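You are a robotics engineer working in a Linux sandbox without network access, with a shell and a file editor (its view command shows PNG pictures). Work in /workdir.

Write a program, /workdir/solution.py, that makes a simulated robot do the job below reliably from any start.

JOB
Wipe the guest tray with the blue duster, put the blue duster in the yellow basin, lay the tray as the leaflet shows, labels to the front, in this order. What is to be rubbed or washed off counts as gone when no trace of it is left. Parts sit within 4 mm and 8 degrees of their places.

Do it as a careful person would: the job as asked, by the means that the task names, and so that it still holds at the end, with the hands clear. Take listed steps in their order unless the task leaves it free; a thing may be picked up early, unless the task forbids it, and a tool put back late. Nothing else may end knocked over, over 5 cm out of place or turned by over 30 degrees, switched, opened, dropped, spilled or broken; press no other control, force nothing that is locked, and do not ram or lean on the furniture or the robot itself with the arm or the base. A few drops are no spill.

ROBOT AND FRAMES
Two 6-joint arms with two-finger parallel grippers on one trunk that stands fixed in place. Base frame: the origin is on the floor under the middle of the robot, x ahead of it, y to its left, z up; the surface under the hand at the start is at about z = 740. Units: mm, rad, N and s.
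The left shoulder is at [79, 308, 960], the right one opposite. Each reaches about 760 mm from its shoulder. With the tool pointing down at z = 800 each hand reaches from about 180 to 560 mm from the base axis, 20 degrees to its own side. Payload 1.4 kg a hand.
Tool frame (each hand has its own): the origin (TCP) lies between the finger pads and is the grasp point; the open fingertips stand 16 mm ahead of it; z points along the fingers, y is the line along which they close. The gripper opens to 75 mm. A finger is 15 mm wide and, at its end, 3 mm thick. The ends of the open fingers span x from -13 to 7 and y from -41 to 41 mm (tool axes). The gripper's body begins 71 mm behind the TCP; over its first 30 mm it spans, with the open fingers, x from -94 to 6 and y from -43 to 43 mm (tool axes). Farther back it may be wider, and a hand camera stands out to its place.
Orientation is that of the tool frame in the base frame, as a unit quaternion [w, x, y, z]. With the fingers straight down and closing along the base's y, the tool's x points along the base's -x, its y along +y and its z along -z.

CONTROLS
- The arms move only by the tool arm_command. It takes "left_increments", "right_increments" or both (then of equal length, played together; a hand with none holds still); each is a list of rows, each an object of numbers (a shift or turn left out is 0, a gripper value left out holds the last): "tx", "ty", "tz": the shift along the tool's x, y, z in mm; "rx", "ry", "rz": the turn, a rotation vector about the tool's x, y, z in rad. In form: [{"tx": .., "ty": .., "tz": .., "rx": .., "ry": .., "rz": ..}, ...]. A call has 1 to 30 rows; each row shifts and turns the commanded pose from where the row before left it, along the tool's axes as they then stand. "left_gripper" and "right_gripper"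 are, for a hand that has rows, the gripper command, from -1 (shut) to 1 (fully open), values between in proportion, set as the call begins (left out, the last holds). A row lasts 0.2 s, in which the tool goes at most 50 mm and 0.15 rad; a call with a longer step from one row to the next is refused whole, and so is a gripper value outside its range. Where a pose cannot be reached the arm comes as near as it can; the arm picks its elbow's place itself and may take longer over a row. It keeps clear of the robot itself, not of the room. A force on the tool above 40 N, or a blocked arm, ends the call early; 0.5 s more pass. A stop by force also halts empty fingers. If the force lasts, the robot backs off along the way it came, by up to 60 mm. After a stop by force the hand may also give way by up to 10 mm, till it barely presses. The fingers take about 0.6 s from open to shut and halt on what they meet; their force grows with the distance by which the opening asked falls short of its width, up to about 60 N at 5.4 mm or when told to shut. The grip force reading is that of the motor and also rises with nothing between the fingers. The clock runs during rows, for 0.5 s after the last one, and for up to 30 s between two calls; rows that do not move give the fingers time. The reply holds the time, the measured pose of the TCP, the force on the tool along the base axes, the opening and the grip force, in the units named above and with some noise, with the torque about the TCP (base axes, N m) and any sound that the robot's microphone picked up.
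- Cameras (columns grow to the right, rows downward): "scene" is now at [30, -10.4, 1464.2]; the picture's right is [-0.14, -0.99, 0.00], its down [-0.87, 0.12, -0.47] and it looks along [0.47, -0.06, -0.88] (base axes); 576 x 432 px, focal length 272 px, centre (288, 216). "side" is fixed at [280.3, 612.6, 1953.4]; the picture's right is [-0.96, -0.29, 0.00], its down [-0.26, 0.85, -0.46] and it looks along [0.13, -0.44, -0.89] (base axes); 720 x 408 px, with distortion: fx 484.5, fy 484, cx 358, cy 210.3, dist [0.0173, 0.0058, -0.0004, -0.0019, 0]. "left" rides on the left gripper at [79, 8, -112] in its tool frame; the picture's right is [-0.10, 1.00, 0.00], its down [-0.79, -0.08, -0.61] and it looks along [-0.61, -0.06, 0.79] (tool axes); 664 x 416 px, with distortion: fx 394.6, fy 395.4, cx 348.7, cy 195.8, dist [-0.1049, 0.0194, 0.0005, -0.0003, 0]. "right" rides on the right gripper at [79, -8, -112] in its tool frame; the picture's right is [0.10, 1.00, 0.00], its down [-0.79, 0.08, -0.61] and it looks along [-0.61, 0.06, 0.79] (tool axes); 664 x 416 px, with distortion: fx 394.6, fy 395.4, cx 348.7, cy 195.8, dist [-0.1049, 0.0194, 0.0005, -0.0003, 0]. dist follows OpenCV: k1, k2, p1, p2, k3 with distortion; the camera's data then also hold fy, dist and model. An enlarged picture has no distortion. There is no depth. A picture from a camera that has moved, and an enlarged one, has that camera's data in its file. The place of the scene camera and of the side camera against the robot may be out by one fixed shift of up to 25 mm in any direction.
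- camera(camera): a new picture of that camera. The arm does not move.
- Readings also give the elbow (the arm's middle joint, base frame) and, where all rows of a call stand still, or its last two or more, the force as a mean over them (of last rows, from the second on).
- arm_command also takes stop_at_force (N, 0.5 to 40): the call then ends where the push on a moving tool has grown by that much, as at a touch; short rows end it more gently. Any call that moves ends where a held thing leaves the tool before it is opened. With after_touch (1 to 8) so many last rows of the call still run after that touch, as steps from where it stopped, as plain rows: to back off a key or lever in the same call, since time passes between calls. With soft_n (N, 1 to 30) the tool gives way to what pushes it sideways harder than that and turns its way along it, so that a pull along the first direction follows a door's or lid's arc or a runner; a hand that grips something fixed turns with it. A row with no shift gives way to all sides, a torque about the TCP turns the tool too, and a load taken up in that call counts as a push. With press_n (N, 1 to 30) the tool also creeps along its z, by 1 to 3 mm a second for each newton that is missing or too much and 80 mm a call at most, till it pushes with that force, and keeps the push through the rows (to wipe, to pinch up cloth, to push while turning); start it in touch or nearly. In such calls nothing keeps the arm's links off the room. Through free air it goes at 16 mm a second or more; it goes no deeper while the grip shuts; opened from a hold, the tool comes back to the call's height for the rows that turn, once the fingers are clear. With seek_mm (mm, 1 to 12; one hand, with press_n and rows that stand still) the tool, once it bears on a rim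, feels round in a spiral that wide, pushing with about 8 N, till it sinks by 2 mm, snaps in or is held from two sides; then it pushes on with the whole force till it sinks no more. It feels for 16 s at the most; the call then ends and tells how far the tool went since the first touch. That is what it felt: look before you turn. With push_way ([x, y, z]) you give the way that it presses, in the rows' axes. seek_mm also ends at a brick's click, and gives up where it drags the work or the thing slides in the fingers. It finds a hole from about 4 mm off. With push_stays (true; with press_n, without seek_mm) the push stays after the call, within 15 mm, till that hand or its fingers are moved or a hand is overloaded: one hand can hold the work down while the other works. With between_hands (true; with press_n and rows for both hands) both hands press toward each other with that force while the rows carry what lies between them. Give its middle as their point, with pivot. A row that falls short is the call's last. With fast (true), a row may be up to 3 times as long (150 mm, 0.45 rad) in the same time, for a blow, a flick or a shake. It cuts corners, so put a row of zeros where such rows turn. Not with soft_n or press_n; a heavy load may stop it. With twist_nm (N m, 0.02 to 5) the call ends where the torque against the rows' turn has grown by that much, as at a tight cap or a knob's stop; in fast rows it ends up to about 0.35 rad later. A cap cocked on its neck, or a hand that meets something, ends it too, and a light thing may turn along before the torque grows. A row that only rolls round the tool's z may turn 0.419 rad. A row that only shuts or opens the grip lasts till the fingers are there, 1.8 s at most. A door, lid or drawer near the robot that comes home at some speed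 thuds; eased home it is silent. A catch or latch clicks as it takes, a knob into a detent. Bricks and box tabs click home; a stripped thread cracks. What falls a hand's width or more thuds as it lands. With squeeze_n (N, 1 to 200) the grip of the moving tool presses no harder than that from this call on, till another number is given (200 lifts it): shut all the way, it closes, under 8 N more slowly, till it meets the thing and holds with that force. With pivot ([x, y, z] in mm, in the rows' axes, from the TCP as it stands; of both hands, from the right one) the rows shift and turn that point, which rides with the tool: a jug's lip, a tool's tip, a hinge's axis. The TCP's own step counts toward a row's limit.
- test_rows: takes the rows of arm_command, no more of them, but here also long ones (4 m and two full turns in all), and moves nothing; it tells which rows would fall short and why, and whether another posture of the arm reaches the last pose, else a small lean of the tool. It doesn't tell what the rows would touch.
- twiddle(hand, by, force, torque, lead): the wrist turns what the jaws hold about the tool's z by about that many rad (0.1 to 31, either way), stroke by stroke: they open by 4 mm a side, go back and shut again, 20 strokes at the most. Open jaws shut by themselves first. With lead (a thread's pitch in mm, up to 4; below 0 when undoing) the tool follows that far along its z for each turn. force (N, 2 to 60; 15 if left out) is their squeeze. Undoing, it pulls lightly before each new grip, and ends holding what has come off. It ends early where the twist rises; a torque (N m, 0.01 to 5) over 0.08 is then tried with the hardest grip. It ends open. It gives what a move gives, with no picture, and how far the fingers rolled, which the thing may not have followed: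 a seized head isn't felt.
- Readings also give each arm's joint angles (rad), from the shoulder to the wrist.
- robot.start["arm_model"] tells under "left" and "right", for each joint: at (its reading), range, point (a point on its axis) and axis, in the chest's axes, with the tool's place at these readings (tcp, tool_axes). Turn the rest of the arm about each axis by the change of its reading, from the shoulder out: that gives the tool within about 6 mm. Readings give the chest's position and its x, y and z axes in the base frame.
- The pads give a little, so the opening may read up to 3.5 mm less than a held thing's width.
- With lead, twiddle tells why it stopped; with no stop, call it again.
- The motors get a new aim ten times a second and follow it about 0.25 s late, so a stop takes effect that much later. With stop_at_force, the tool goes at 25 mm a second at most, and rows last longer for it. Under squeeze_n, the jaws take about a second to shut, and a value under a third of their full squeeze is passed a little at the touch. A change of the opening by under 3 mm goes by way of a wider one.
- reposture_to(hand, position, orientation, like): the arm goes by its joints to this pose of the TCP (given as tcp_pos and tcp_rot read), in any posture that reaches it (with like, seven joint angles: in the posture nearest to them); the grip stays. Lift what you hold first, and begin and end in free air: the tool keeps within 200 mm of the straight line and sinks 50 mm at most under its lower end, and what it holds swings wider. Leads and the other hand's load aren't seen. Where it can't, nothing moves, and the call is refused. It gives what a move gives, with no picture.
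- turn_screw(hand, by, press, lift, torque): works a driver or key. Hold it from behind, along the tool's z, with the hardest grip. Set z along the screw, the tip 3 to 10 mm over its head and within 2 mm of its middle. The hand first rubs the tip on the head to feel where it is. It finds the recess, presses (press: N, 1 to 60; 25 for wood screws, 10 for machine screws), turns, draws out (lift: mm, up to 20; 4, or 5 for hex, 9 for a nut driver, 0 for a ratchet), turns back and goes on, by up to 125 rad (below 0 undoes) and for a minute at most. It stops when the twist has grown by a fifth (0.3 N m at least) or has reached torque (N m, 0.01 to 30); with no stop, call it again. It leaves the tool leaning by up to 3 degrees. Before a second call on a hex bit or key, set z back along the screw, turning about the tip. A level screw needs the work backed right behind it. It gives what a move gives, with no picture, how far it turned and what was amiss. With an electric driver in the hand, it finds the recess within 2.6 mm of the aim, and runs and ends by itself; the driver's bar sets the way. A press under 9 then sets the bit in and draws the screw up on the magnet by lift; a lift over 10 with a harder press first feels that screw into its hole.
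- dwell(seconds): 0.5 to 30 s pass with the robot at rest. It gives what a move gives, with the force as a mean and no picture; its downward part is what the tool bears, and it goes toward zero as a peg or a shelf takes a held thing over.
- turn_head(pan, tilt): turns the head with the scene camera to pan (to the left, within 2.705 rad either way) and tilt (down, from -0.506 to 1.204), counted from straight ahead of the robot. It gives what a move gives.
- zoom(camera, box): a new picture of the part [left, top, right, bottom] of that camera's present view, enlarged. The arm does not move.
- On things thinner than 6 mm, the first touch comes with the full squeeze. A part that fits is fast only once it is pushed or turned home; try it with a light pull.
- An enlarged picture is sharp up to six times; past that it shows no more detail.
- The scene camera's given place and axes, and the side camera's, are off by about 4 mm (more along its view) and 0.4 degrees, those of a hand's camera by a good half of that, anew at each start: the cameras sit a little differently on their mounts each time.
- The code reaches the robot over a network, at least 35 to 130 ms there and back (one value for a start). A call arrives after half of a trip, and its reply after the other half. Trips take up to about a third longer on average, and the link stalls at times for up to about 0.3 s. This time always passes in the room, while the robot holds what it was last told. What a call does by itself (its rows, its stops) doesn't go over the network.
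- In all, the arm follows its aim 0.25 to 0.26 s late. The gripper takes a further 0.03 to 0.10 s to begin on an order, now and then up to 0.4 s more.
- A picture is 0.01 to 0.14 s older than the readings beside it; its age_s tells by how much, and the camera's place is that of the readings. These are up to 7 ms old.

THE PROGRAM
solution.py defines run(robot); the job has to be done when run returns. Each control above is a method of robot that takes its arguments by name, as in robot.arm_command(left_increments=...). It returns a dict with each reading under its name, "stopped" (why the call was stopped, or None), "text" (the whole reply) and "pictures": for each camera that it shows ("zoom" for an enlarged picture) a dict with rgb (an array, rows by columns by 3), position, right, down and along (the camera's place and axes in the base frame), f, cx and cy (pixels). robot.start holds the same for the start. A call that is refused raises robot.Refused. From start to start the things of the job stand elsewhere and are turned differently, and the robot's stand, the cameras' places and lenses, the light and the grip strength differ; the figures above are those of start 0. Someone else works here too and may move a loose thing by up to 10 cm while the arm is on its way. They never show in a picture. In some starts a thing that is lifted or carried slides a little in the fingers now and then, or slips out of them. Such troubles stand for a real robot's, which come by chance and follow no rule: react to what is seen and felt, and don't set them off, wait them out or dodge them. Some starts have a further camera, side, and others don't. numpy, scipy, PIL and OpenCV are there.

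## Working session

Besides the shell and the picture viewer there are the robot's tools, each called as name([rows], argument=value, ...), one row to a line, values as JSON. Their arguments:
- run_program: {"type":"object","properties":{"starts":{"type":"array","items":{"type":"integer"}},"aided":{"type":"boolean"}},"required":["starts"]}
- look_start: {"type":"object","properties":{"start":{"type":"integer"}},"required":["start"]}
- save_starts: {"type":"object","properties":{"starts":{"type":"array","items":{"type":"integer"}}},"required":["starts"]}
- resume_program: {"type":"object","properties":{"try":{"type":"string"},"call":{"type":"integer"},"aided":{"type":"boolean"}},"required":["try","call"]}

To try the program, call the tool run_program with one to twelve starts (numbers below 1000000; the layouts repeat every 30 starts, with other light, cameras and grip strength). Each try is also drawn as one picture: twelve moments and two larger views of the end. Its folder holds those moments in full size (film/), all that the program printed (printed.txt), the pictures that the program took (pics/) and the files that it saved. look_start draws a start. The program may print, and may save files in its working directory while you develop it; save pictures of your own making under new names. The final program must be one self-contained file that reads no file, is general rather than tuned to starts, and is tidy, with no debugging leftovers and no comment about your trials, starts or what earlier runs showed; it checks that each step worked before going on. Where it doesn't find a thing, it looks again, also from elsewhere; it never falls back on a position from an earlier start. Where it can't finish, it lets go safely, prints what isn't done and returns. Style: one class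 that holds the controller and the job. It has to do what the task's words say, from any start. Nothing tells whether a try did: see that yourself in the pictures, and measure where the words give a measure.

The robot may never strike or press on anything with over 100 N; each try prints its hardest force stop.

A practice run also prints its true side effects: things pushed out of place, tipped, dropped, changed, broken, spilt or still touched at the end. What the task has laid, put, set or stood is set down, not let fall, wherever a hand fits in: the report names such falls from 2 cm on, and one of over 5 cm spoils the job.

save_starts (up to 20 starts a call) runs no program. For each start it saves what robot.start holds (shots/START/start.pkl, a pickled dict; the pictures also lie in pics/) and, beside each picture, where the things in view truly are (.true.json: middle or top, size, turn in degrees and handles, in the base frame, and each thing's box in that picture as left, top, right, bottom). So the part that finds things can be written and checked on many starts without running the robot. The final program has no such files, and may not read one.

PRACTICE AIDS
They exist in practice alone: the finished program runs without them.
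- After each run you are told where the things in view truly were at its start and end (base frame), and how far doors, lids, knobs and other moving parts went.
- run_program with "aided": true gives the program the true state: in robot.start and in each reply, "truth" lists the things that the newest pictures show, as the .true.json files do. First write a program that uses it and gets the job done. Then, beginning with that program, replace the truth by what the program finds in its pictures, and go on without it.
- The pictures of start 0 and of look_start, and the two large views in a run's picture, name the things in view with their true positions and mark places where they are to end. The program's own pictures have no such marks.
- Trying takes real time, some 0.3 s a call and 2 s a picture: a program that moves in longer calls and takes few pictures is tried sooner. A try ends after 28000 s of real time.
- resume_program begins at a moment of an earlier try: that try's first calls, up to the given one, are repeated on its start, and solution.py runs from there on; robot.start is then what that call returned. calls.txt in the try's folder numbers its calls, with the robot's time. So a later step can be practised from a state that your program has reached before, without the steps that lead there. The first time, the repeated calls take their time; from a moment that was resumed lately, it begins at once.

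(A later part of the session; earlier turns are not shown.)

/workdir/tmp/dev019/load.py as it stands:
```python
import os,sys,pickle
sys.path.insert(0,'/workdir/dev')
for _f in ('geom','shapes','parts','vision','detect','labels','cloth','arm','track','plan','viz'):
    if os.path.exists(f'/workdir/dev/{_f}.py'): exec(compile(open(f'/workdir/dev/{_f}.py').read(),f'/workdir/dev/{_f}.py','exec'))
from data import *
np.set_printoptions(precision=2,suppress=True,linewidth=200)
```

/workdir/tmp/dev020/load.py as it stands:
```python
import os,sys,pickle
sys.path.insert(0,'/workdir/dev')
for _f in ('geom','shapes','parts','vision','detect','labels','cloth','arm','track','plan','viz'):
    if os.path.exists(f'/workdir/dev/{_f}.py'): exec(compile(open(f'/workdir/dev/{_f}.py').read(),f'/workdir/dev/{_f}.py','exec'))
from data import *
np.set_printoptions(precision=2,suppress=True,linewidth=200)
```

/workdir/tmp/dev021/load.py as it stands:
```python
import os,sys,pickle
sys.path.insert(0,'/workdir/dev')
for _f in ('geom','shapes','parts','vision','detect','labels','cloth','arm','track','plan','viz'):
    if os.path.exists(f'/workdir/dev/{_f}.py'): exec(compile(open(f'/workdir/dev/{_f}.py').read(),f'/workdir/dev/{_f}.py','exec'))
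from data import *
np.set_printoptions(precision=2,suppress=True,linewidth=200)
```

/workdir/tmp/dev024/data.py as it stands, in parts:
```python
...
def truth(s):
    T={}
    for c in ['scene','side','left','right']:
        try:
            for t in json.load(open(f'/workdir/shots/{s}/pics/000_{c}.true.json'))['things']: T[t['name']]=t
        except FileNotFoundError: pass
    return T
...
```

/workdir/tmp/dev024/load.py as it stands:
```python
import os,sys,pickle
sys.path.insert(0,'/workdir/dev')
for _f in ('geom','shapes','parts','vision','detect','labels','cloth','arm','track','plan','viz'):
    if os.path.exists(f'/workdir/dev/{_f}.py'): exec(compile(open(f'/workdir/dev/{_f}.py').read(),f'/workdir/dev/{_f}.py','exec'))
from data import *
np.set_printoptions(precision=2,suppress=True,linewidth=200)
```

run_program(starts=[31,32,33,40,41,44,45,47,55,34,35,36], aided=true)

```text
start 31: the program ran to its end; ended at 1225 s after 708 calls; force stops 0; side effects: none; picture: runs/024_start31/film.png
truly, at the start (base frame, mm): blue duster middle [346.0, -211.0, 750.0]; guest tray middle [386.0, 133.0, 750.0], turned -88.0 degrees; basin top [346.0, -211.0, 744.0], turned -85.0 degrees; teak bottle stand middle [299.0, 577.0, 752.0], turned 85.0 degrees; shampoo miniature middle [692.0, 411.0, 787.0], turned 79.0 degrees; conditioner miniature middle [394.0, 352.0, 787.0], turned 74.0 degrees; shower gel miniature middle [301.0, 411.0, 787.0], turned -9.0 degrees; body lotion miniature middle [412.0, 628.0, 787.0], turned -126.0 degrees; teak carton rack middle [518.0, 478.0, 755.0], turned -87.0 degrees; dental kit carton middle [618.0, 264.0, 790.0], turned -164.0 degrees; vanity kit carton middle [453.0, 510.0, 777.0], turned 146.0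 degrees; shower cap carton middle [244.0, 420.0, 777.0], turned 85.0 degrees; grey soap dish middle [614.0, 523.0, 749.0], turned -38.0 degrees; wrapped guest soap middle [515.0, 626.0, 751.0], turned -126.0 degrees; teak coaster middle [529.0, -128.0, 748.0], turned 25.0 degrees; tooth glass middle [442.0, -365.0, 783.0], turned -84.0 degrees
truly, at the end (base frame, mm): blue duster middle [345.0, -214.0, 753.0]; guest tray middle [386.0, 133.0, 750.0], turned -88.0 degrees; basin top [346.0, -211.0, 744.0], turned -85.0 degrees; teak bottle stand middle [385.0, 193.0, 756.0], turned -87.0 degrees; shampoo miniature middle [382.0, 261.0, 797.0], turned -85.0 degrees; conditioner miniature middle [384.0, 215.0, 797.0], turned -89.0 degrees; shower gel miniature middle [387.0, 169.0, 797.0], turned -88.0 degrees; body lotion miniature middle [389.0, 124.0, 797.0], turned -87.0 degrees; teak carton rack middle [468.0, 194.0, 759.0], turned 92.0 degrees; dental kit carton middle [466.0, 254.0, 800.0], turned -88.0 degrees; vanity kit carton middle [468.0, 193.0, 787.0], turned -88.0 degrees; shower cap carton middle [470.0, 133.0, 787.0], turned -88.0 degrees; grey soap dish middle [308.0, 188.0, 753.0], turned 92.0 degrees; wrapped guest soap middle [309.0, 187.0, 759.0], turned -88.0 degrees; teak coaster middle [440.0, 16.0, 752.0], turned 46.0 degrees; tooth glass middle [439.0, 15.0, 793.0], turned -66.0 degrees
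marks 72 [ 9. 10. 13. 16. 53.]
marks 0 []
1224 s; tries 11111132113222221
Done: tray wiped, duster in the basin, tray laid.

start 32: the program ran to its end; ended at 1070 s after 640 calls; force stops 0; side effects: none; picture: runs/024_start32/film.png
truly, at the start (base frame, mm): blue duster middle [304.0, -242.0, 750.0]; guest tray middle [321.0, 75.0, 750.0], turned 91.0 degrees; basin top [303.0, -243.0, 744.0], turned -92.0 degrees; teak bottle stand middle [295.0, 436.0, 752.0], turned 105.0 degrees; shampoo miniature middle [458.0, 586.0, 787.0], turned 72.0 degrees; conditioner miniature middle [491.0, 406.0, 787.0], turned 124.0 degrees; shower gel miniature middle [544.0, 26.0, 787.0], turned -101.0 degrees; body lotion miniature middle [220.0, 574.0, 787.0], turned 105.0 degrees; teak carton rack middle [660.0, 449.0, 755.0], turned 114.0 degrees; dental kit carton middle [554.0, 498.0, 790.0], turned -106.0 degrees; vanity kit carton middle [483.0, 311.0, 777.0], turned 135.0 degrees; shower cap carton middle [564.0, 360.0, 777.0], turned 107.0 degrees; grey soap dish middle [431.0, 492.0, 749.0], turned 180.0 degrees; wrapped guest soap middle [518.0, 115.0, 751.0], turned -45.0 degrees; teak coaster middle [650.0, -244.0, 748.0], turned -103.0 degrees; tooth glass middle [425.0, -401.0, 783.0], turned -60.0 degrees
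truly, at the end (base frame, mm): blue duster middle [306.0, -243.0, 752.0]; guest tray middle [321.0, 75.0, 750.0], turned 91.0 degrees; basin top [303.0, -243.0, 744.0], turned -92.0 degrees; teak bottle stand middle [321.0, 133.0, 756.0], turned 91.0 degrees; shampoo miniature middle [321.0, 201.0, 797.0], turned -90.0 degrees; conditioner miniature middle [321.0, 156.0, 797.0], turned -89.0 degrees; shower gel miniature middle [321.0, 109.0, 797.0], turned -88.0 degrees; body lotion miniature middle [322.0, 64.0, 797.0], turned -91.0 degrees; teak carton rack middle [404.0, 133.0, 759.0], turned 91.0 degrees; dental kit carton middle [404.0, 194.0, 800.0], turned -90.0 degrees; vanity kit carton middle [405.0, 133.0, 787.0], turned -89.0 degrees; shower cap carton middle [406.0, 74.0, 787.0], turned -89.0 degrees; grey soap dish middle [245.0, 132.0, 753.0], turned 91.0 degrees; wrapped guest soap middle [246.0, 131.0, 759.0], turned -89.0 degrees; teak coaster middle [373.0, -43.0, 752.0], turned -134.0 degrees; tooth glass middle [373.0, -43.0, 793.0], turned 31.0 degrees
marks 72 [ 7. 11. 13. 17. 59.]
marks 0 []
1070 s; tries 31112112211111121
Done: tray wiped, duster in the basin, tray laid.

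start 33: the program ran to its end; ended at 1152 s after 695 calls; force stops 0; side effects: none; picture: runs/024_start33/film.png
truly, at the start (base frame, mm): blue duster middle [365.0, -349.0, 750.0]; guest tray middle [416.0, 19.0, 750.0], turned -87.0 degrees; basin top [365.0, -349.0, 744.0], turned -88.0 degrees; teak bottle stand middle [263.0, 324.0, 752.0], turned 81.0 degrees; shampoo miniature middle [587.0, 522.0, 787.0], turned -40.0 degrees; conditioner miniature middle [785.0, 308.0, 787.0], turned 16.0 degrees; shower gel miniature middle [485.0, 303.0, 787.0], turned -78.0 degrees; body lotion miniature middle [285.0, 512.0, 787.0], turned 29.0 degrees; teak carton rack middle [602.0, 308.0, 755.0], turned -88.0 degrees; dental kit carton middle [378.0, 352.0, 790.0], turned -67.0 degrees; vanity kit carton middle [383.0, 253.0, 777.0], turned -69.0 degrees; shower cap carton middle [403.0, 495.0, 777.0], turned -30.0 degrees; grey soap dish middle [783.0, 232.0, 749.0], turned 10.0 degrees; wrapped guest soap middle [606.0, 64.0, 751.0], turned -163.0 degrees; teak coaster middle [511.0, -227.0, 748.0], turned -87.0 degrees; tooth glass middle [609.0, -143.0, 783.0], turned -131.0 degrees
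truly, at the end (base frame, mm): blue duster middle [366.0, -349.0, 752.0]; guest tray middle [416.0, 19.0, 750.0], turned -87.0 degrees; basin top [365.0, -349.0, 744.0], turned -88.0 degrees; teak bottle stand middle [414.0, 76.0, 756.0], turned 93.0 degrees; shampoo miniature middle [412.0, 145.0, 797.0], turned -87.0 degrees; conditioner miniature middle [414.0, 99.0, 797.0], turned -89.0 degrees; shower gel miniature middle [416.0, 54.0, 797.0], turned -87.0 degrees; body lotion miniature middle [418.0, 8.0, 797.0], turned -87.0 degrees; teak carton rack middle [498.0, 82.0, 759.0], turned 92.0 degrees; dental kit carton middle [495.0, 141.0, 800.0], turned -88.0 degrees; vanity kit carton middle [498.0, 82.0, 787.0], turned -88.0 degrees; shower cap carton middle [501.0, 21.0, 787.0], turned -88.0 degrees; grey soap dish middle [338.0, 74.0, 753.0], turned -87.0 degrees; wrapped guest soap middle [339.0, 73.0, 759.0], turned -87.0 degrees; teak coaster middle [472.0, -97.0, 752.0], turned -143.0 degrees; tooth glass middle [378.0, -103.0, 793.0], turned -103.0 degrees
marks 72 [ 8.  9. 12. 15. 52.]
marks 0 []
1152 s; tries 31311111211131212
Done: tray wiped, duster in the basin, tray laid.

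start 40: the program ran to its end; ended at 1064 s after 634 calls; force stops 0; side effects: none; picture: runs/024_start40/film.png
truly, at the start (base frame, mm): blue duster middle [333.0, -245.0, 750.0]; guest tray middle [410.0, 50.0, 750.0], turned -90.0 degrees; basin top [333.0, -245.0, 744.0], turned -88.0 degrees; teak bottle stand middle [303.0, 357.0, 752.0], turned -92.0 degrees; shampoo miniature middle [411.0, 582.0, 787.0], turned 135.0 degrees; conditioner miniature middle [373.0, 420.0, 787.0], turned 71.0 degrees; shower gel miniature middle [373.0, 482.0, 787.0], turned 151.0 degrees; body lotion miniature middle [242.0, 189.0, 787.0], turned -100.0 degrees; teak carton rack middle [475.0, 383.0, 755.0], turned -103.0 degrees; dental kit carton middle [582.0, 156.0, 790.0], turned 158.0 degrees; vanity kit carton middle [592.0, 534.0, 777.0], turned -50.0 degrees; shower cap carton middle [385.0, 305.0, 777.0], turned -63.0 degrees; grey soap dish middle [607.0, 394.0, 749.0], turned -5.0 degrees; wrapped guest soap middle [563.0, 287.0, 751.0], turned -117.0 degrees; teak coaster middle [516.0, -194.0, 748.0], turned -92.0 degrees; tooth glass middle [768.0, -332.0, 783.0], turned -14.0 degrees
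truly, at the end (base frame, mm): blue duster middle [330.0, -243.0, 753.0]; guest tray middle [410.0, 50.0, 750.0], turned -90.0 degrees; basin top [333.0, -245.0, 744.0], turned -88.0 degrees; teak bottle stand middle [411.0, 108.0, 756.0], turned -90.0 degrees; shampoo miniature middle [413.0, 176.0, 797.0], turned -91.0 degrees; conditioner miniature middle [413.0, 131.0, 797.0], turned -91.0 degrees; shower gel miniature middle [412.0, 85.0, 797.0], turned -92.0 degrees; body lotion miniature middle [412.0, 39.0, 797.0], turned -92.0 degrees; teak carton rack middle [495.0, 108.0, 759.0], turned 90.0 degrees; dental kit carton middle [495.0, 168.0, 800.0], turned -90.0 degrees; vanity kit carton middle [495.0, 109.0, 787.0], turned -90.0 degrees; shower cap carton middle [494.0, 47.0, 787.0], turned -89.0 degrees; grey soap dish middle [335.0, 108.0, 753.0], turned 90.0 degrees; wrapped guest soap middle [336.0, 108.0, 759.0], turned -90.0 degrees; teak coaster middle [461.0, -67.0, 752.0], turned -123.0 degrees; tooth glass middle [365.0, -69.0, 793.0], turned -60.0 degrees
marks 72 [ 7. 10. 12. 15. 55.]
marks 0 []
1063 s; tries 21214211111111211
Done: tray wiped, duster in the basin, tray laid.

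start 41: the program ran to its end; ended at 1143 s after 674 calls; force stops 0; side effects: none; picture: runs/024_start41/film.png
truly, at the start (base frame, mm): blue duster middle [297.0, -327.0, 750.0]; guest tray middle [329.0, -19.0, 750.0], turned -90.0 degrees; basin top [297.0, -328.0, 744.0], turned -88.0 degrees; teak bottle stand middle [271.0, 295.0, 752.0], turned 83.0 degrees; shampoo miniature middle [470.0, 277.0, 787.0], turned 121.0 degrees; conditioner miniature middle [465.0, 201.0, 787.0], turned 65.0 degrees; shower gel miniature middle [394.0, 220.0, 787.0], turned -95.0 degrees; body lotion miniature middle [565.0, 289.0, 787.0], turned -13.0 degrees; teak carton rack middle [290.0, 510.0, 755.0], turned 169.0 degrees; dental kit carton middle [441.0, 391.0, 790.0], turned -95.0 degrees; vanity kit carton middle [510.0, 88.0, 777.0], turned 174.0 degrees; shower cap carton middle [407.0, 314.0, 777.0], turned 72.0 degrees; grey soap dish middle [747.0, 279.0, 749.0], turned -112.0 degrees; wrapped guest soap middle [365.0, 403.0, 751.0], turned 96.0 degrees; teak coaster middle [440.0, -266.0, 748.0], turned -93.0 degrees; tooth glass middle [530.0, 21.0, 783.0], turned -112.0 degrees
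truly, at the end (base frame, mm): blue duster middle [307.0, -329.0, 752.0]; guest tray middle [329.0, -19.0, 750.0], turned -90.0 degrees; basin top [297.0, -328.0, 744.0], turned -88.0 degrees; teak bottle stand middle [331.0, 40.0, 756.0], turned -89.0 degrees; shampoo miniature middle [331.0, 109.0, 797.0], turned -90.0 degrees; conditioner miniature middle [330.0, 62.0, 797.0], turned -90.0 degrees; shower gel miniature middle [332.0, 17.0, 797.0], turned -89.0 degrees; body lotion miniature middle [331.0, -29.0, 797.0], turned -89.0 degrees; teak carton rack middle [413.0, 41.0, 759.0], turned 90.0 degrees; dental kit carton middle [414.0, 101.0, 800.0], turned -91.0 degrees; vanity kit carton middle [414.0, 41.0, 787.0], turned -90.0 degrees; shower cap carton middle [413.0, -20.0, 787.0], turned -90.0 degrees; grey soap dish middle [255.0, 39.0, 753.0], turned -90.0 degrees; wrapped guest soap middle [255.0, 38.0, 759.0], turned -90.0 degrees; teak coaster middle [379.0, -136.0, 752.0], turned -65.0 degrees; tooth glass middle [379.0, -136.0, 793.0], turned 95.0 degrees
marks 72 [ 8. 11. 13. 16. 56.]
marks 0 []
1142 s; tries 22214112111111111
Done: tray wiped, duster in the basin, tray laid.

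start 44: the program ran to its end; ended at 946 s after 575 calls; force stops 0; side effects: none; picture: runs/024_start44/film.png
truly, at the start (base frame, mm): blue duster middle [290.0, -312.0, 750.0]; guest tray middle [345.0, 69.0, 750.0], turned -91.0 degrees; basin top [290.0, -313.0, 744.0], turned -88.0 degrees; teak bottle stand middle [243.0, 373.0, 752.0], turned -80.0 degrees; shampoo miniature middle [344.0, 338.0, 787.0], turned -135.0 degrees; conditioner miniature middle [329.0, 610.0, 787.0], turned 35.0 degrees; shower gel miniature middle [407.0, 445.0, 787.0], turned -31.0 degrees; body lotion miniature middle [312.0, 523.0, 787.0], turned -149.0 degrees; teak carton rack middle [504.0, 327.0, 755.0], turned 13.0 degrees; dental kit carton middle [554.0, 70.0, 790.0], turned -132.0 degrees; vanity kit carton middle [326.0, 441.0, 777.0], turned -149.0 degrees; shower cap carton middle [644.0, 402.0, 777.0], turned -152.0 degrees; grey soap dish middle [539.0, 519.0, 749.0], turned 76.0 degrees; wrapped guest soap middle [560.0, 232.0, 751.0], turned -37.0 degrees; teak coaster middle [516.0, -186.0, 748.0], turned 166.0 degrees; tooth glass middle [564.0, -60.0, 783.0], turned -125.0 degrees
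truly, at the end (base frame, mm): blue duster middle [281.0, -311.0, 752.0]; guest tray middle [345.0, 70.0, 750.0], turned -91.0 degrees; basin top [290.0, -313.0, 744.0], turned -88.0 degrees; teak bottle stand middle [347.0, 129.0, 756.0], turned -91.0 degrees; shampoo miniature middle [349.0, 197.0, 797.0], turned -91.0 degrees; conditioner miniature middle [348.0, 151.0, 797.0], turned -91.0 degrees; shower gel miniature middle [347.0, 106.0, 797.0], turned -91.0 degrees; body lotion miniature middle [347.0, 60.0, 797.0], turned -91.0 degrees; teak carton rack middle [431.0, 128.0, 759.0], turned -91.0 degrees; dental kit carton middle [433.0, 187.0, 800.0], turned -92.0 degrees; vanity kit carton middle [431.0, 129.0, 787.0], turned -91.0 degrees; shower cap carton middle [429.0, 68.0, 787.0], turned -92.0 degrees; grey soap dish middle [271.0, 129.0, 753.0], turned -92.0 degrees; wrapped guest soap middle [271.0, 130.0, 759.0], turned -92.0 degrees; teak coaster middle [392.0, -50.0, 752.0], turned -135.0 degrees; tooth glass middle [299.0, -49.0, 793.0], turned -34.0 degrees
marks 72 [ 8. 10. 12. 15. 55.]
marks 0 []
946 s; tries 11111121111121111
Done: tray wiped, duster in the basin, tray laid.

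start 45: the program ran to its end; ended at 1262 s after 731 calls; force stops 0; side effects: none; picture: runs/024_start45/film.png
truly, at the start (base frame, mm): blue duster middle [418.0, -326.0, 750.0]; guest tray middle [426.0, -15.0, 750.0], turned -89.0 degrees; basin top [418.0, -327.0, 744.0], turned -86.0 degrees; teak bottle stand middle [339.0, 316.0, 752.0], turned 105.0 degrees; shampoo miniature middle [492.0, 310.0, 787.0], turned -180.0 degrees; conditioner miniature middle [531.0, 489.0, 787.0], turned 61.0 degrees; shower gel miniature middle [654.0, 130.0, 787.0], turned -143.0 degrees; body lotion miniature middle [592.0, 493.0, 787.0], turned -3.0 degrees; teak carton rack middle [564.0, 278.0, 755.0], turned 96.0 degrees; dental kit carton middle [745.0, 252.0, 790.0], turned 147.0 degrees; vanity kit carton middle [430.0, 309.0, 777.0], turned -153.0 degrees; shower cap carton middle [443.0, 214.0, 777.0], turned -157.0 degrees; grey soap dish middle [651.0, 389.0, 749.0], turned -96.0 degrees; wrapped guest soap middle [445.0, 393.0, 751.0], turned 91.0 degrees; teak coaster middle [647.0, -185.0, 748.0], turned -74.0 degrees; tooth glass middle [660.0, -37.0, 783.0], turned 12.0 degrees
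truly, at the end (base frame, mm): blue duster middle [418.0, -323.0, 751.0]; guest tray middle [426.0, -15.0, 750.0], turned -89.0 degrees; basin top [418.0, -327.0, 744.0], turned -86.0 degrees; teak bottle stand middle [426.0, 43.0, 756.0], turned -89.0 degrees; shampoo miniature middle [426.0, 112.0, 797.0], turned -89.0 degrees; conditioner miniature middle [426.0, 65.0, 797.0], turned -90.0 degrees; shower gel miniature middle [427.0, 19.0, 797.0], turned -89.0 degrees; body lotion miniature middle [427.0, -26.0, 797.0], turned -94.0 degrees; teak carton rack middle [509.0, 44.0, 759.0], turned 91.0 degrees; dental kit carton middle [509.0, 104.0, 800.0], turned -90.0 degrees; vanity kit carton middle [510.0, 45.0, 787.0], turned -89.0 degrees; shower cap carton middle [511.0, -16.0, 787.0], turned -89.0 degrees; grey soap dish middle [348.0, 42.0, 753.0], turned -89.0 degrees; wrapped guest soap middle [350.0, 41.0, 759.0], turned -89.0 degrees; teak coaster middle [477.0, -132.0, 752.0], turned -163.0 degrees; tooth glass middle [383.0, -134.0, 793.0], turned 9.0 degrees
marks 72 [ 8. 10. 13. 17. 55.]
marks 0 []
1262 s; tries 11311222121312331
Done: tray wiped, duster in the basin, tray laid.

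start 47: the program ran to its end; ended at 1298 s after 735 calls; force stops 0; side effects: none; picture: runs/024_start47/film.png
truly, at the start (base frame, mm): blue duster middle [356.0, -206.0, 750.0]; guest tray middle [388.0, 107.0, 750.0], turned -94.0 degrees; basin top [356.0, -207.0, 744.0], turned -77.0 degrees; teak bottle stand middle [291.0, 439.0, 752.0], turned -78.0 degrees; shampoo miniature middle [488.0, 614.0, 787.0], turned -119.0 degrees; conditioner miniature middle [420.0, 597.0, 787.0], turned -59.0 degrees; shower gel miniature middle [383.0, 382.0, 787.0], turned 85.0 degrees; body lotion miniature middle [296.0, 595.0, 787.0], turned -166.0 degrees; teak carton rack middle [482.0, 459.0, 755.0], turned -89.0 degrees; dental kit carton middle [589.0, 290.0, 790.0], turned 118.0 degrees; vanity kit carton middle [377.0, 518.0, 777.0], turned 142.0 degrees; shower cap carton middle [624.0, 537.0, 777.0], turned 169.0 degrees; grey soap dish middle [597.0, 444.0, 749.0], turned 130.0 degrees; wrapped guest soap middle [741.0, 482.0, 751.0], turned 100.0 degrees; teak coaster middle [596.0, -61.0, 748.0], turned -161.0 degrees; tooth glass middle [584.0, 46.0, 783.0], turned -139.0 degrees
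truly, at the end (base frame, mm): blue duster middle [356.0, -208.0, 753.0]; guest tray middle [388.0, 107.0, 750.0], turned -94.0 degrees; basin top [356.0, -207.0, 744.0], turned -77.0 degrees; teak bottle stand middle [394.0, 164.0, 756.0], turned 86.0 degrees; shampoo miniature middle [399.0, 232.0, 797.0], turned -97.0 degrees; conditioner miniature middle [395.0, 188.0, 797.0], turned -93.0 degrees; shower gel miniature middle [392.0, 142.0, 797.0], turned -96.0 degrees; body lotion miniature middle [389.0, 95.0, 797.0], turned -94.0 degrees; teak carton rack middle [477.0, 158.0, 759.0], turned 86.0 degrees; dental kit carton middle [481.0, 218.0, 800.0], turned -94.0 degrees; vanity kit carton middle [477.0, 158.0, 787.0], turned -94.0 degrees; shower cap carton middle [473.0, 98.0, 787.0], turned -95.0 degrees; grey soap dish middle [317.0, 170.0, 753.0], turned 86.0 degrees; wrapped guest soap middle [317.0, 169.0, 759.0], turned -95.0 degrees; teak coaster middle [428.0, -14.0, 752.0], turned 106.0 degrees; tooth glass middle [430.0, -14.0, 793.0], turned -145.0 degrees
marks 72 [ 8.  9. 12. 14. 54.]
marks 0 []
1297 s; tries 11123221111122212
Done: tray wiped, duster in the basin, tray laid.

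start 55: the program ran to its end; ended at 1375 s after 776 calls; force stops 0; side effects: none; picture: runs/024_start55/film.png
truly, at the start (base frame, mm): blue duster middle [344.0, -298.0, 750.0]; guest tray middle [411.0, 45.0, 750.0], turned -90.0 degrees; basin top [344.0, -298.0, 744.0], turned -86.0 degrees; teak bottle stand middle [270.0, 367.0, 752.0], turned -90.0 degrees; shampoo miniature middle [384.0, 353.0, 787.0], turned 108.0 degrees; conditioner miniature middle [411.0, 541.0, 787.0], turned -159.0 degrees; shower gel miniature middle [631.0, 439.0, 787.0], turned 6.0 degrees; body lotion miniature middle [597.0, 115.0, 787.0], turned -116.0 degrees; teak carton rack middle [593.0, 567.0, 755.0], turned 5.0 degrees; dental kit carton middle [434.0, 268.0, 790.0], turned -166.0 degrees; vanity kit carton middle [457.0, 333.0, 777.0], turned 84.0 degrees; shower cap carton middle [445.0, 421.0, 777.0], turned 103.0 degrees; grey soap dish middle [755.0, 353.0, 749.0], turned -18.0 degrees; wrapped guest soap middle [567.0, 284.0, 751.0], turned 156.0 degrees; teak coaster middle [541.0, -196.0, 748.0], turned -149.0 degrees; tooth glass middle [603.0, -29.0, 783.0], turned -23.0 degrees
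truly, at the end (base frame, mm): blue duster middle [343.0, -299.0, 753.0]; guest tray middle [411.0, 45.0, 750.0], turned -90.0 degrees; basin top [344.0, -298.0, 744.0], turned -86.0 degrees; teak bottle stand middle [412.0, 103.0, 756.0], turned -90.0 degrees; shampoo miniature middle [412.0, 173.0, 797.0], turned -82.0 degrees; conditioner miniature middle [413.0, 127.0, 797.0], turned -92.0 degrees; shower gel miniature middle [412.0, 79.0, 797.0], turned -89.0 degrees; body lotion miniature middle [411.0, 33.0, 797.0], turned -90.0 degrees; teak carton rack middle [497.0, 104.0, 759.0], turned -91.0 degrees; dental kit carton middle [498.0, 165.0, 800.0], turned -91.0 degrees; vanity kit carton middle [497.0, 104.0, 787.0], turned -91.0 degrees; shower cap carton middle [495.0, 44.0, 787.0], turned -91.0 degrees; grey soap dish middle [338.0, 103.0, 753.0], turned -90.0 degrees; wrapped guest soap middle [339.0, 102.0, 759.0], turned -90.0 degrees; teak coaster middle [461.0, -72.0, 752.0], turned -133.0 degrees; tooth glass middle [366.0, -72.0, 793.0], turned -110.0 degrees
marks 72 [ 8. 11. 13. 17. 56.]
marks 0 []
1373 s; tries 11711117131341213
Done: tray wiped, duster in the basin, tray laid.

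start 34: the program ran to its end; ended at 1121 s after 661 calls; force stops 0; side effects: none; picture: runs/024_start34/film.png
truly, at the start (base frame, mm): blue duster middle [345.0, -261.0, 750.0]; guest tray middle [401.0, 60.0, 750.0], turned -93.0 degrees; basin top [345.0, -262.0, 744.0], turned -90.0 degrees; teak bottle stand middle [295.0, 389.0, 752.0], turned -88.0 degrees; shampoo miniature middle [497.0, 553.0, 787.0], turned -133.0 degrees; conditioner miniature middle [380.0, 421.0, 787.0], turned -28.0 degrees; shower gel miniature middle [617.0, 225.0, 787.0], turned -67.0 degrees; body lotion miniature middle [367.0, 292.0, 787.0], turned 65.0 degrees; teak carton rack middle [525.0, 375.0, 755.0], turned -92.0 degrees; dental kit carton middle [598.0, 423.0, 790.0], turned 111.0 degrees; vanity kit carton middle [409.0, 355.0, 777.0], turned 1.0 degrees; shower cap carton middle [458.0, 294.0, 777.0], turned 111.0 degrees; grey soap dish middle [607.0, 537.0, 749.0], turned 28.0 degrees; wrapped guest soap middle [664.0, 338.0, 751.0], turned -88.0 degrees; teak coaster middle [680.0, -310.0, 748.0], turned 55.0 degrees; tooth glass middle [579.0, -204.0, 783.0], turned -93.0 degrees
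truly, at the end (base frame, mm): blue duster middle [345.0, -264.0, 753.0]; guest tray middle [401.0, 60.0, 750.0], turned -93.0 degrees; basin top [345.0, -261.0, 744.0], turned -90.0 degrees; teak bottle stand middle [407.0, 118.0, 756.0], turned -94.0 degrees; shampoo miniature middle [410.0, 186.0, 797.0], turned -100.0 degrees; conditioner miniature middle [408.0, 140.0, 797.0], turned -95.0 degrees; shower gel miniature middle [405.0, 96.0, 797.0], turned -93.0 degrees; body lotion miniature middle [403.0, 49.0, 797.0], turned -94.0 degrees; teak carton rack middle [490.0, 115.0, 759.0], turned -92.0 degrees; dental kit carton middle [493.0, 176.0, 800.0], turned -92.0 degrees; vanity kit carton middle [489.0, 115.0, 787.0], turned -92.0 degrees; shower cap carton middle [487.0, 55.0, 787.0], turned -92.0 degrees; grey soap dish middle [329.0, 122.0, 753.0], turned -93.0 degrees; wrapped guest soap middle [329.0, 123.0, 759.0], turned -92.0 degrees; teak coaster middle [352.0, -56.0, 752.0], turned 8.0 degrees; tooth glass middle [446.0, -61.0, 793.0], turned -93.0 degrees
marks 72 [ 7.  9. 11. 14. 50.]
marks 0 []
1120 s; tries 11211114111141121
Done: tray wiped, duster in the basin, tray laid.

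start 35: the program ran to its end; ended at 1451 s after 770 calls; force stops 0; side effects: none; picture: runs/024_start35/film.png
truly, at the start (base frame, mm): blue duster middle [396.0, -284.0, 750.0]; guest tray middle [424.0, -25.0, 750.0], turned -1.0 degrees; basin top [396.0, -284.0, 744.0], turned -98.0 degrees; teak bottle stand middle [290.0, 247.0, 752.0], turned -88.0 degrees; shampoo miniature middle [601.0, 504.0, 787.0], turned 13.0 degrees; conditioner miniature middle [384.0, 467.0, 787.0], turned 83.0 degrees; shower gel miniature middle [325.0, 443.0, 787.0], turned 9.0 degrees; body lotion miniature middle [302.0, 546.0, 787.0], turned 158.0 degrees; teak carton rack middle [519.0, 306.0, 755.0], turned 88.0 degrees; dental kit carton middle [501.0, 507.0, 790.0], turned 51.0 degrees; vanity kit carton middle [373.0, 269.0, 777.0], turned -111.0 degrees; shower cap carton middle [391.0, 331.0, 777.0], turned -28.0 degrees; grey soap dish middle [696.0, 388.0, 749.0], turned 41.0 degrees; wrapped guest soap middle [616.0, 205.0, 751.0], turned 78.0 degrees; teak coaster middle [554.0, -234.0, 748.0], turned -98.0 degrees; tooth glass middle [731.0, -228.0, 783.0], turned -175.0 degrees
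truly, at the end (base frame, mm): blue duster middle [397.0, -283.0, 752.0]; guest tray middle [424.0, -25.0, 750.0], turned -1.0 degrees; basin top [396.0, -284.0, 744.0], turned -98.0 degrees; teak bottle stand middle [480.0, -28.0, 756.0], turned -1.0 degrees; shampoo miniature middle [550.0, -29.0, 797.0], turned -180.0 degrees; conditioner miniature middle [504.0, -28.0, 797.0], turned 180.0 degrees; shower gel miniature middle [456.0, -27.0, 797.0], turned 178.0 degrees; body lotion miniature middle [412.0, -26.0, 797.0], turned 179.0 degrees; teak carton rack middle [481.0, -111.0, 759.0], turned -1.0 degrees; dental kit carton middle [540.0, -111.0, 800.0], turned 179.0 degrees; vanity kit carton middle [480.0, -111.0, 787.0], turned 179.0 degrees; shower cap carton middle [422.0, -111.0, 787.0], turned 179.0 degrees; grey soap dish middle [480.0, 49.0, 753.0], turned -1.0 degrees; wrapped guest soap middle [482.0, 49.0, 759.0], turned 179.0 degrees; teak coaster middle [306.0, -73.0, 752.0], turned -38.0 degrees; tooth glass middle [306.0, -73.0, 793.0], turned 50.0 degrees
marks 72 [ 8. 11. 13. 17. 60.]
marks 0 []
1450 s; tries 22611232122163212
Done: tray wiped, duster in the basin, tray laid.

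start 36: the program ran to its end; ended at 1175 s after 674 calls; force stops 0; side effects: none; picture: runs/024_start36/film.png
truly, at the start (base frame, mm): blue duster middle [317.0, -443.0, 750.0]; guest tray middle [337.0, -119.0, 750.0], turned -91.0 degrees; basin top [317.0, -443.0, 744.0], turned -84.0 degrees; teak bottle stand middle [241.0, 222.0, 752.0], turned -96.0 degrees; shampoo miniature middle [321.0, 258.0, 787.0], turned -80.0 degrees; conditioner miniature middle [602.0, 210.0, 787.0], turned 170.0 degrees; shower gel miniature middle [439.0, 111.0, 787.0], turned 108.0 degrees; body lotion miniature middle [380.0, 285.0, 787.0], turned 168.0 degrees; teak carton rack middle [521.0, 232.0, 755.0], turned -94.0 degrees; dental kit carton middle [399.0, 197.0, 790.0], turned 147.0 degrees; vanity kit carton middle [610.0, 380.0, 777.0], turned 105.0 degrees; shower cap carton middle [329.0, 373.0, 777.0], turned -73.0 degrees; grey soap dish middle [672.0, 241.0, 749.0], turned 88.0 degrees; wrapped guest soap middle [550.0, 2.0, 751.0], turned 114.0 degrees; teak coaster middle [540.0, -151.0, 748.0], turned -114.0 degrees; tooth glass middle [483.0, -430.0, 783.0], turned -174.0 degrees
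truly, at the end (base frame, mm): blue duster middle [312.0, -443.0, 752.0]; guest tray middle [337.0, -119.0, 750.0], turned -91.0 degrees; basin top [317.0, -443.0, 744.0], turned -84.0 degrees; teak bottle stand middle [339.0, -61.0, 756.0], turned -91.0 degrees; shampoo miniature middle [341.0, 8.0, 797.0], turned -91.0 degrees; conditioner miniature middle [340.0, -39.0, 797.0], turned -90.0 degrees; shower gel miniature middle [340.0, -85.0, 797.0], turned -95.0 degrees; body lotion miniature middle [338.0, -130.0, 797.0], turned -92.0 degrees; teak carton rack middle [422.0, -62.0, 759.0], turned -91.0 degrees; dental kit carton middle [423.0, -2.0, 800.0], turned -91.0 degrees; vanity kit carton middle [421.0, -61.0, 787.0], turned -91.0 degrees; shower cap carton middle [421.0, -122.0, 787.0], turned -91.0 degrees; grey soap dish middle [263.0, -59.0, 753.0], turned -91.0 degrees; wrapped guest soap middle [262.0, -59.0, 759.0], turned -91.0 degrees; teak coaster middle [386.0, -237.0, 752.0], turned -113.0 degrees; tooth glass middle [385.0, -238.0, 793.0], turned 94.0 degrees
marks 72 [ 8. 10. 13. 15. 54.]
marks 0 []
1175 s; tries 21211221121221221
Done: tray wiped, duster in the basin, tray laid.
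```

View /workdir/runs/024_start35/film.png

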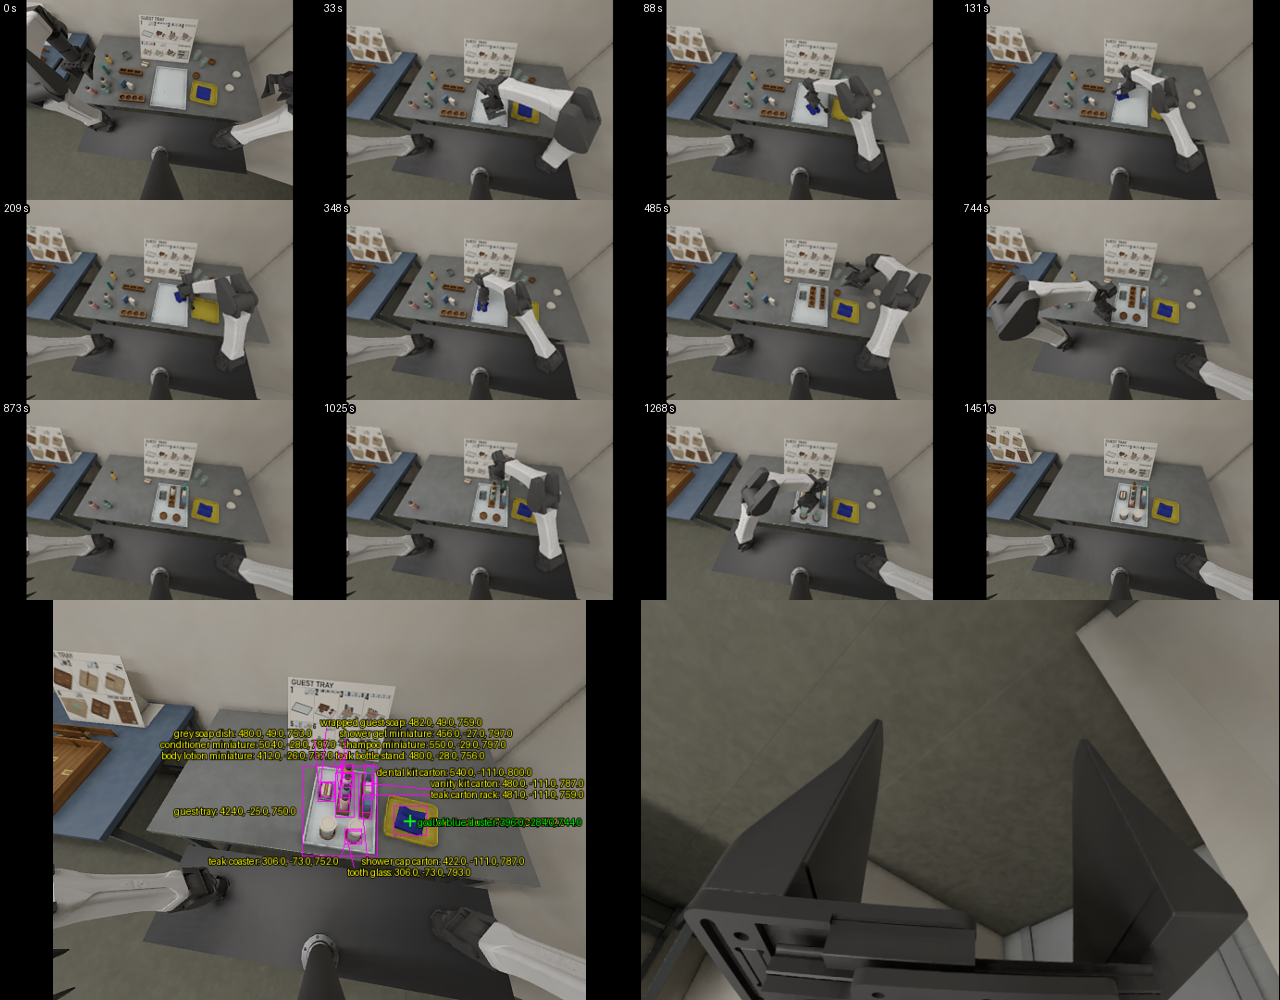

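```bash
cd /workdir; cat dev/labels.py; ls runs/024_start35 | grep -v '^v[0-9]'; ls runs/024_start35/film
```

```text
# ---------------------------------------------------------------- labels
# A labelled thing keeps a score for each way in which its label may sit: the first row for even
# turns about its z, the second for the same with the thing upside down.

LABEL_LINES = (([51, 52, 53, 54], 0.72), ([31, 32, 33], 0.37))
LABEL_TINTS = {"yellow": (-0.255, 0.8), "white": (-0.015, 0.043), "green": (0.41, 0.066), "pink": (-0.246, 0.0)}


def label_angles(thing):
    return np.arange(thing.label.shape[1]) * 2 * np.pi / thing.label.shape[1]


def overturned(shape):
    return pose(ON_HEAD, (0, 0, 2 * shape.middle[2]))


def seen_surface(view, thing, T, points, normals, screens):
    """Logarithms of the colours on a grid of surface points, and how squarely each is seen."""
    world = apply(T, points.reshape(-1, 3))
    pixels, eye = project(view, world)[0], view.T[:3, 3]
    facing = dot(normals.reshape(-1, 3) @ T[:3, :3].T, unit(eye - world))
    shown = (facing > 0.18) & in_frame(view, pixels)
    if shown.any():
        shown[shown] = unobstructed(eye, world[shown], np.full(shown.sum(), id(thing)), screens)
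    grid = points.shape[:2]
    return np.log(sample(view.rgb, pixels.reshape(grid + (2,))) + 4), (facing * shown).reshape(grid)


def wrapper_scores(view, thing, screens):
    """Scores for the turns of a bottle's label, by its ends or, seen from the front, by its lines."""
    angles, heights = label_angles(thing), np.r_[20:26, 31:56, 61:68]
    normals = np.broadcast_to(-rz(angles)[:, :, 1], (len(heights), len(angles), 3))
    logs, facing = seen_surface(view, thing, thing.T, 17.5 * normals + heights[:, None, None] * UP, normals, screens)
    ahead = normals[0] @ unit(apply(inv(thing.T), view.T[:3, 3]) * [1, 1, 0])
    apart = np.abs(wrap(angles - angles[:, None]))

    def contrast(image, rows, others):
        """By column: how much higher the image is in some rows than in others, and a weight."""
        a, b = ((facing > 0) & np.isin(heights, chosen)[:, None] for chosen in (rows, others))
        step = (image * a).sum(0) / (a.sum(0) + 1e-6) - (image * b).sum(0) / (b.sum(0) + 1e-6)
        return step, np.clip(1.5 * ahead - 0.4, 0, 1) * (a.sum(0) > min(len(rows) - 1, 8)) * (b.sum(0) > 2)

    tint = np.array(LABEL_TINTS[thing.colour])
    pale, weights = contrast((logs[..., [0, 2]] - logs[..., 1:2]) @ tint / (tint @ tint), np.r_[31:56], np.r_[20:26, 61:68])
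    scores = (apart < np.radians(70.5)) @ (weights * np.clip(3 * pale - 1.5, -1, 1))
    for rows, half_angle in LABEL_LINES if weights.sum() > 30 and pale @ weights > 0.8 * weights.sum() else ():
        ink, shown = contrast(-logs.mean(-1), rows, [35, 36, 37, 45, 46])
        if (shown > 0).sum() > 55:
            ink = gaussian_filter1d(ink * (shown > 0), 1.5, mode="wrap")
            low, high = np.percentile(ink[shown > 0.2], [8, 85 - 25 * half_angle])
            scores += (apart < half_angle) @ (shown * np.clip((2 * ink - low - high) / (high - low + 0.01), -1, 1))
    return np.array([scores, np.zeros(len(angles))])


def print_score(view, thing, T, screens):
    """How well the picture shows the print of a carton or the soap, were the thing turned to T."""
    face = thing.shape.face
    points = level_grid(np.c_[-face.half, face.half], 0.5, 0)
    logs, facing = seen_surface(view, thing, T @ face.frame, points, np.broadcast_to(UP, points.shape), screens)
    shown = cv2.erode(np.float32(facing > 0), np.ones((5, 5)))
    if shown.mean() < 0.3:
        return 0.0

    def detail(image):
        blurred = [cv2.GaussianBlur(np.float32(image * shown), (0, 0), size) / (cv2.GaussianBlur(shown, (0, 0), size) + 1e-4)
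                   for size in (1.2, 6)]
        return (blurred[0] - blurred[1]) * shown

    ink = sum((points[..., 0] > x0) & (points[..., 0] < x1) & (points[..., 1] > y0) & (points[..., 1] < y1)
              for x0, x1, y0, y1 in face.boxes) * (-1 if thing.colour == "white" and thing.shape is not SOAP else 1)
    seen, wanted = np.pad(detail(logs.mean(-1)), 4), detail(ink)
    match = cv2.matchTemplate(seen, wanted, cv2.TM_CCORR).max() / np.linalg.norm(wanted)
    likeness = match / np.sqrt((seen ** 2).sum() + 0.004 ** 2 * shown.sum())
    return 40 * (likeness - 0.3) * shown.mean() * min(2.5 * facing.max(), 1)


def read_label(view, thing, screens):
    """Adds what the picture shows of a thing's label to what is known, the older counting less."""
    if thing.shape is BOTTLE:
        scores = wrapper_scores(view, thing, screens)
    elif thing.shape.face:
        scores = np.array([[print_score(view, thing, thing.T @ flip @ pose(rz(angle)), screens)
                            for angle in label_angles(thing)] for flip in (np.eye(4), overturned(thing.shape))])
    else:
        return
    thing.label = scores + thing.label * (1 - min(np.ptp(scores) / 40, 0.3))


def settle_label(thing):
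    """Turns the pose of a standing box upside down if its label says so."""
    if thing.shape.face and thing.label[1].max() > thing.label[0].max() + 3:
        thing.T, thing.label = thing.T @ overturned(thing.shape), thing.label[::-1].copy()


def label_guess(thing):
    """The likeliest turn of the label about the thing's z, and its spread."""
    weights = np.exp(thing.label[0] - thing.label[0].max())
    mean = weights @ np.exp(1j * label_angles(thing)) / weights.sum()
    return np.angle(mean), np.sqrt(max(2 - 2 * abs(mean), 0))


def label_known(thing):
    return thing.label is None or label_guess(thing)[1] < (0.09 if thing.shape is BOTTLE else 0.4)


def label_turns(thing):
    """The turns from its home pose in which a thing would be as the leaflet shows, for all that is known."""
    if thing.label is not None and label_guess(thing)[1] < 1.0:
        return np.array([-label_guess(thing)[0]])
    return np.arange(thing.shape.turns) * 2 * np.pi / thing.shape.turns


def label_outlooks(thing):
    """Places, counted from a thing, from which a camera would learn most about its label."""
    if thing.shape is BOTTLE:
        ways = -rz(label_guess(thing)[0] + np.array([-1.1, 1.1]))[:, :, 1]
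    else:
        ways = np.outer([-1, 1], thing.shape.face.frame[:3, 2])
    return 170 * (ways @ thing.T[:3, :3].T + UP)


def forget(thing):
    """Gives up a thing's pose, and with it what was known of its label."""
    thing.last, thing.T = thing.T, None
    thing.label = np.zeros((2, 180)) if thing.shape is BOTTLE else np.zeros((2, 2)) if thing.shape.face else None
calls.txt
end.pkl
film
film.png
pics
printed.txt
solution.py
trace.txt
00_0s.png
01_33s.png
02_88s.png
03_131s.png
04_209s.png
05_348s.png
06_485s.png
07_744s.png
08_873s.png
09_1025s.png
10_1268s.png
11_1451s.png
```

```bash
cd /workdir && cat > tmp/ty.py <<'E'
from load import *
for s in range(32):
    t=truth(s)['guest tray']; print(s,t.get('middle'),t.get('turn',t.get('yaw')),end=' | ')
print(truth(0)['guest tray'])
E
./py ../tmp/ty.py; cat tmp/et.py tmp/reg.py | head -70
```

```text
0 None -180.0 | 1 None -88.0 | 2 None 91.0 | 3 None -87.0 | 4 None -93.0 | 5 None -1.0 | 6 None -91.0 | 7 None -91.0 | 8 None -89.0 | 9 None -88.0 | 10 None -90.0 | 11 None -90.0 | 12 None -87.0 | 13 None -93.0 | 14 None -91.0 | 15 None -89.0 | 16 None -90.0 | 17 None -94.0 | 18 None -92.0 | 19 None -90.0 | 20 None -101.0 | 21 None -90.0 | 22 None -96.0 | 23 None -97.0 | 24 None 95.0 | 25 None -90.0 | 26 None -90.0 | 27 None -92.0 | 28 None -90.0 | 29 None -90.0 | 30 None -180.0 | 31 None -88.0 | {'name': 'guest tray', 'centre': [428.0, -56.0, 750.0], 'size': [354.0, 258.0, 20.0], 'yaw': -180.0, 'tilt': 0, 'foot_top_z': [740.0, 760.0], 'box': [301, -41, 600, 263]}
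# et.py RUN START [names...] : truth (T) and estimate (E) in the tray's first frame whenever they change
from load import *
import re
from det import NAME
run,s=sys.argv[1:3]; names=[n.replace('_',' ') for n in sys.argv[3:]] or ['tray']
F=sorted(glob.glob(f'/workdir/runs/{run}_start{s}/v*.pkl')); W=make_things()
ref=None; last={}
def tp(t): return np.array(t.get('centre',t.get('top')),float)
for f in F:
    m=pickle.load(open(f,'rb')); tr={NAME[k]:v for k,v in m.get('truth',{}).items() if k in NAME}
    if ref is None:
        if m['things']['tray'] is None or 'tray' not in tr: continue
        E0=m['things']['tray']; y=np.radians(tr['tray']['yaw']); y=heading(E0)+wrap(y-heading(E0),np.pi)
        ref=(inv(E0),inv(flat(*tp(tr['tray'])[:2],740,y)),heading(E0),y)
    out=[]
    for n in names:
        T=m['things'][n]; key=n.split()[-1] if n.split()[-1] in('coaster','glass') else n
        if m.get('held')==n: T=m['tool']@m['grip']
        if T is not None:
            e=np.r_[apply(ref[0],apply(T,W[n].shape.middle)),np.degrees(wrap(heading(T)-ref[2],np.pi))]
            if ('e',n) not in last or np.abs(e-last['e',n])[:3].max()>1.4 or (W[n].shape.turns!=ROUND and abs(e[3]-last['e',n][3])>1): last['e',n]=e; out.append(f'{n[:8]} E{e.round(1)}')
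        if key in tr:
            t=np.r_[apply(ref[1],tp(tr[key])),np.degrees(wrap(np.radians(tr[key]['yaw'])-ref[3],np.pi)),tr[key].get('tilt',0)]
            if ('t',n) not in last or np.abs(t-last['t',n]).max()>1.2: last['t',n]=t; out.append(f'{n[:8]} T{t.round()}')
    if out: print(os.path.basename(f)[:16],re.sub(r'\s+',' ',' '.join(out)).replace('. ',' ').replace('.]',']').replace('[ ','['))
from views import *
from det import NAME
def tp(t): return np.array(t.get('centre',t.get('top')),float)
def series(run,s):
    """file, meta, true middles and yaws in the program's frame"""
    F=sorted(glob.glob(f'/workdir/runs/{run}_start{s}/v*.pkl')); M=[pickle.load(open(f,'rb')) for f in F]; W=make_things(); X=None
    for f,m in zip(F,M):
        tr={NAME[k]:v for k,v in m.get('truth',{}).items() if k in NAME}
        if X is None:
            if m['things']['tray'] is None or 'tray' not in tr or m['things']['soap'] is None and m['things']['shampoo'] is None: continue
            P=[(apply(m['things'][n],W[n].shape.middle)[:2],tp(t)[:2]) for n,t in tr.items() if n in W and m['things'][n] is not None and n!='basin']
            A,B=(np.array([p[k] for p in P])@[1,1j] for k in (0,1)); ok=np.abs(A-B-np.median((A-B).real)-1j*np.median((A-B).imag))<10; A,B=A[ok],B[ok]
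            z=((A-A.mean())*np.conj(B-B.mean())).sum(); z/=abs(z); E=m['things']['tray'][:2,3]@[1,1j]; c=E-z*(tp(tr['tray'])[:2]@[1,1j]); c=(c+A.mean()-z*B.mean())/2
            X=flat(c.real,c.imag,0,np.angle(z))
        true={}
        for n,t in tr.items():
            p=apply(X,tp(t)); names=[k for k in W if k==n or n in('coaster','glass') and k.endswith(n)]
            pos=lambda k:m['tool']@m['grip'] if m.get('held')==k else m['things'][k]
            names=[k for k in names if pos(k) is not None]
            if names and n!='basin':
                k=min(names,key=lambda k:np.linalg.norm(apply(pos(k),W[k].shape.middle)-p))
                true[k]=Record(p=p,yaw=np.radians(t['yaw'])+heading(X),tilt=t.get('tilt',0),err=apply(pos(k),W[k].shape.middle)-p)
        yield f[:-3]+'jpg',m,true
STARTS=[0,1,5,6,7,13,14,15,16,17]
if __name__=='__main__':
    import collections
    D=collections.defaultdict(lambda:([],[])); H=[]
    for s in STARTS:
        for f,m,true in series('020',s):
            for n,c in m.get('clarity',{}).items():
                if n in true:
                    e=np.linalg.norm(true[n].err); k=n.split()[-1]+('*' if f.endswith(n.replace(' ','_')+'.jpg') else '')
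                    if e<3: D[k][0].append(c)
                    elif e>7: D[k][1].append(c)
            if m.get('held') in true: H.append((s,os.path.basename(f)[:-4],true[m['held']].err))
    for k,(a,b) in sorted(D.items()): print(k.ljust(13),len(a),np.percentile(a,[1,5,20,50]) if a else '',' wrong',len(b),np.percentile(b,[50,80,95]) if b else '')
    E=np.array([h[2] for h in H]); print(len(E),np.percentile(np.linalg.norm(E[:,:2],axis=1),[50,80,95]),np.percentile(E[:,2],[5,20,50,80,95]))
    for h in H:
        if 4<np.linalg.norm(h[2])<60: print(h[0],h[1],h[2].round(),end='; ')
```

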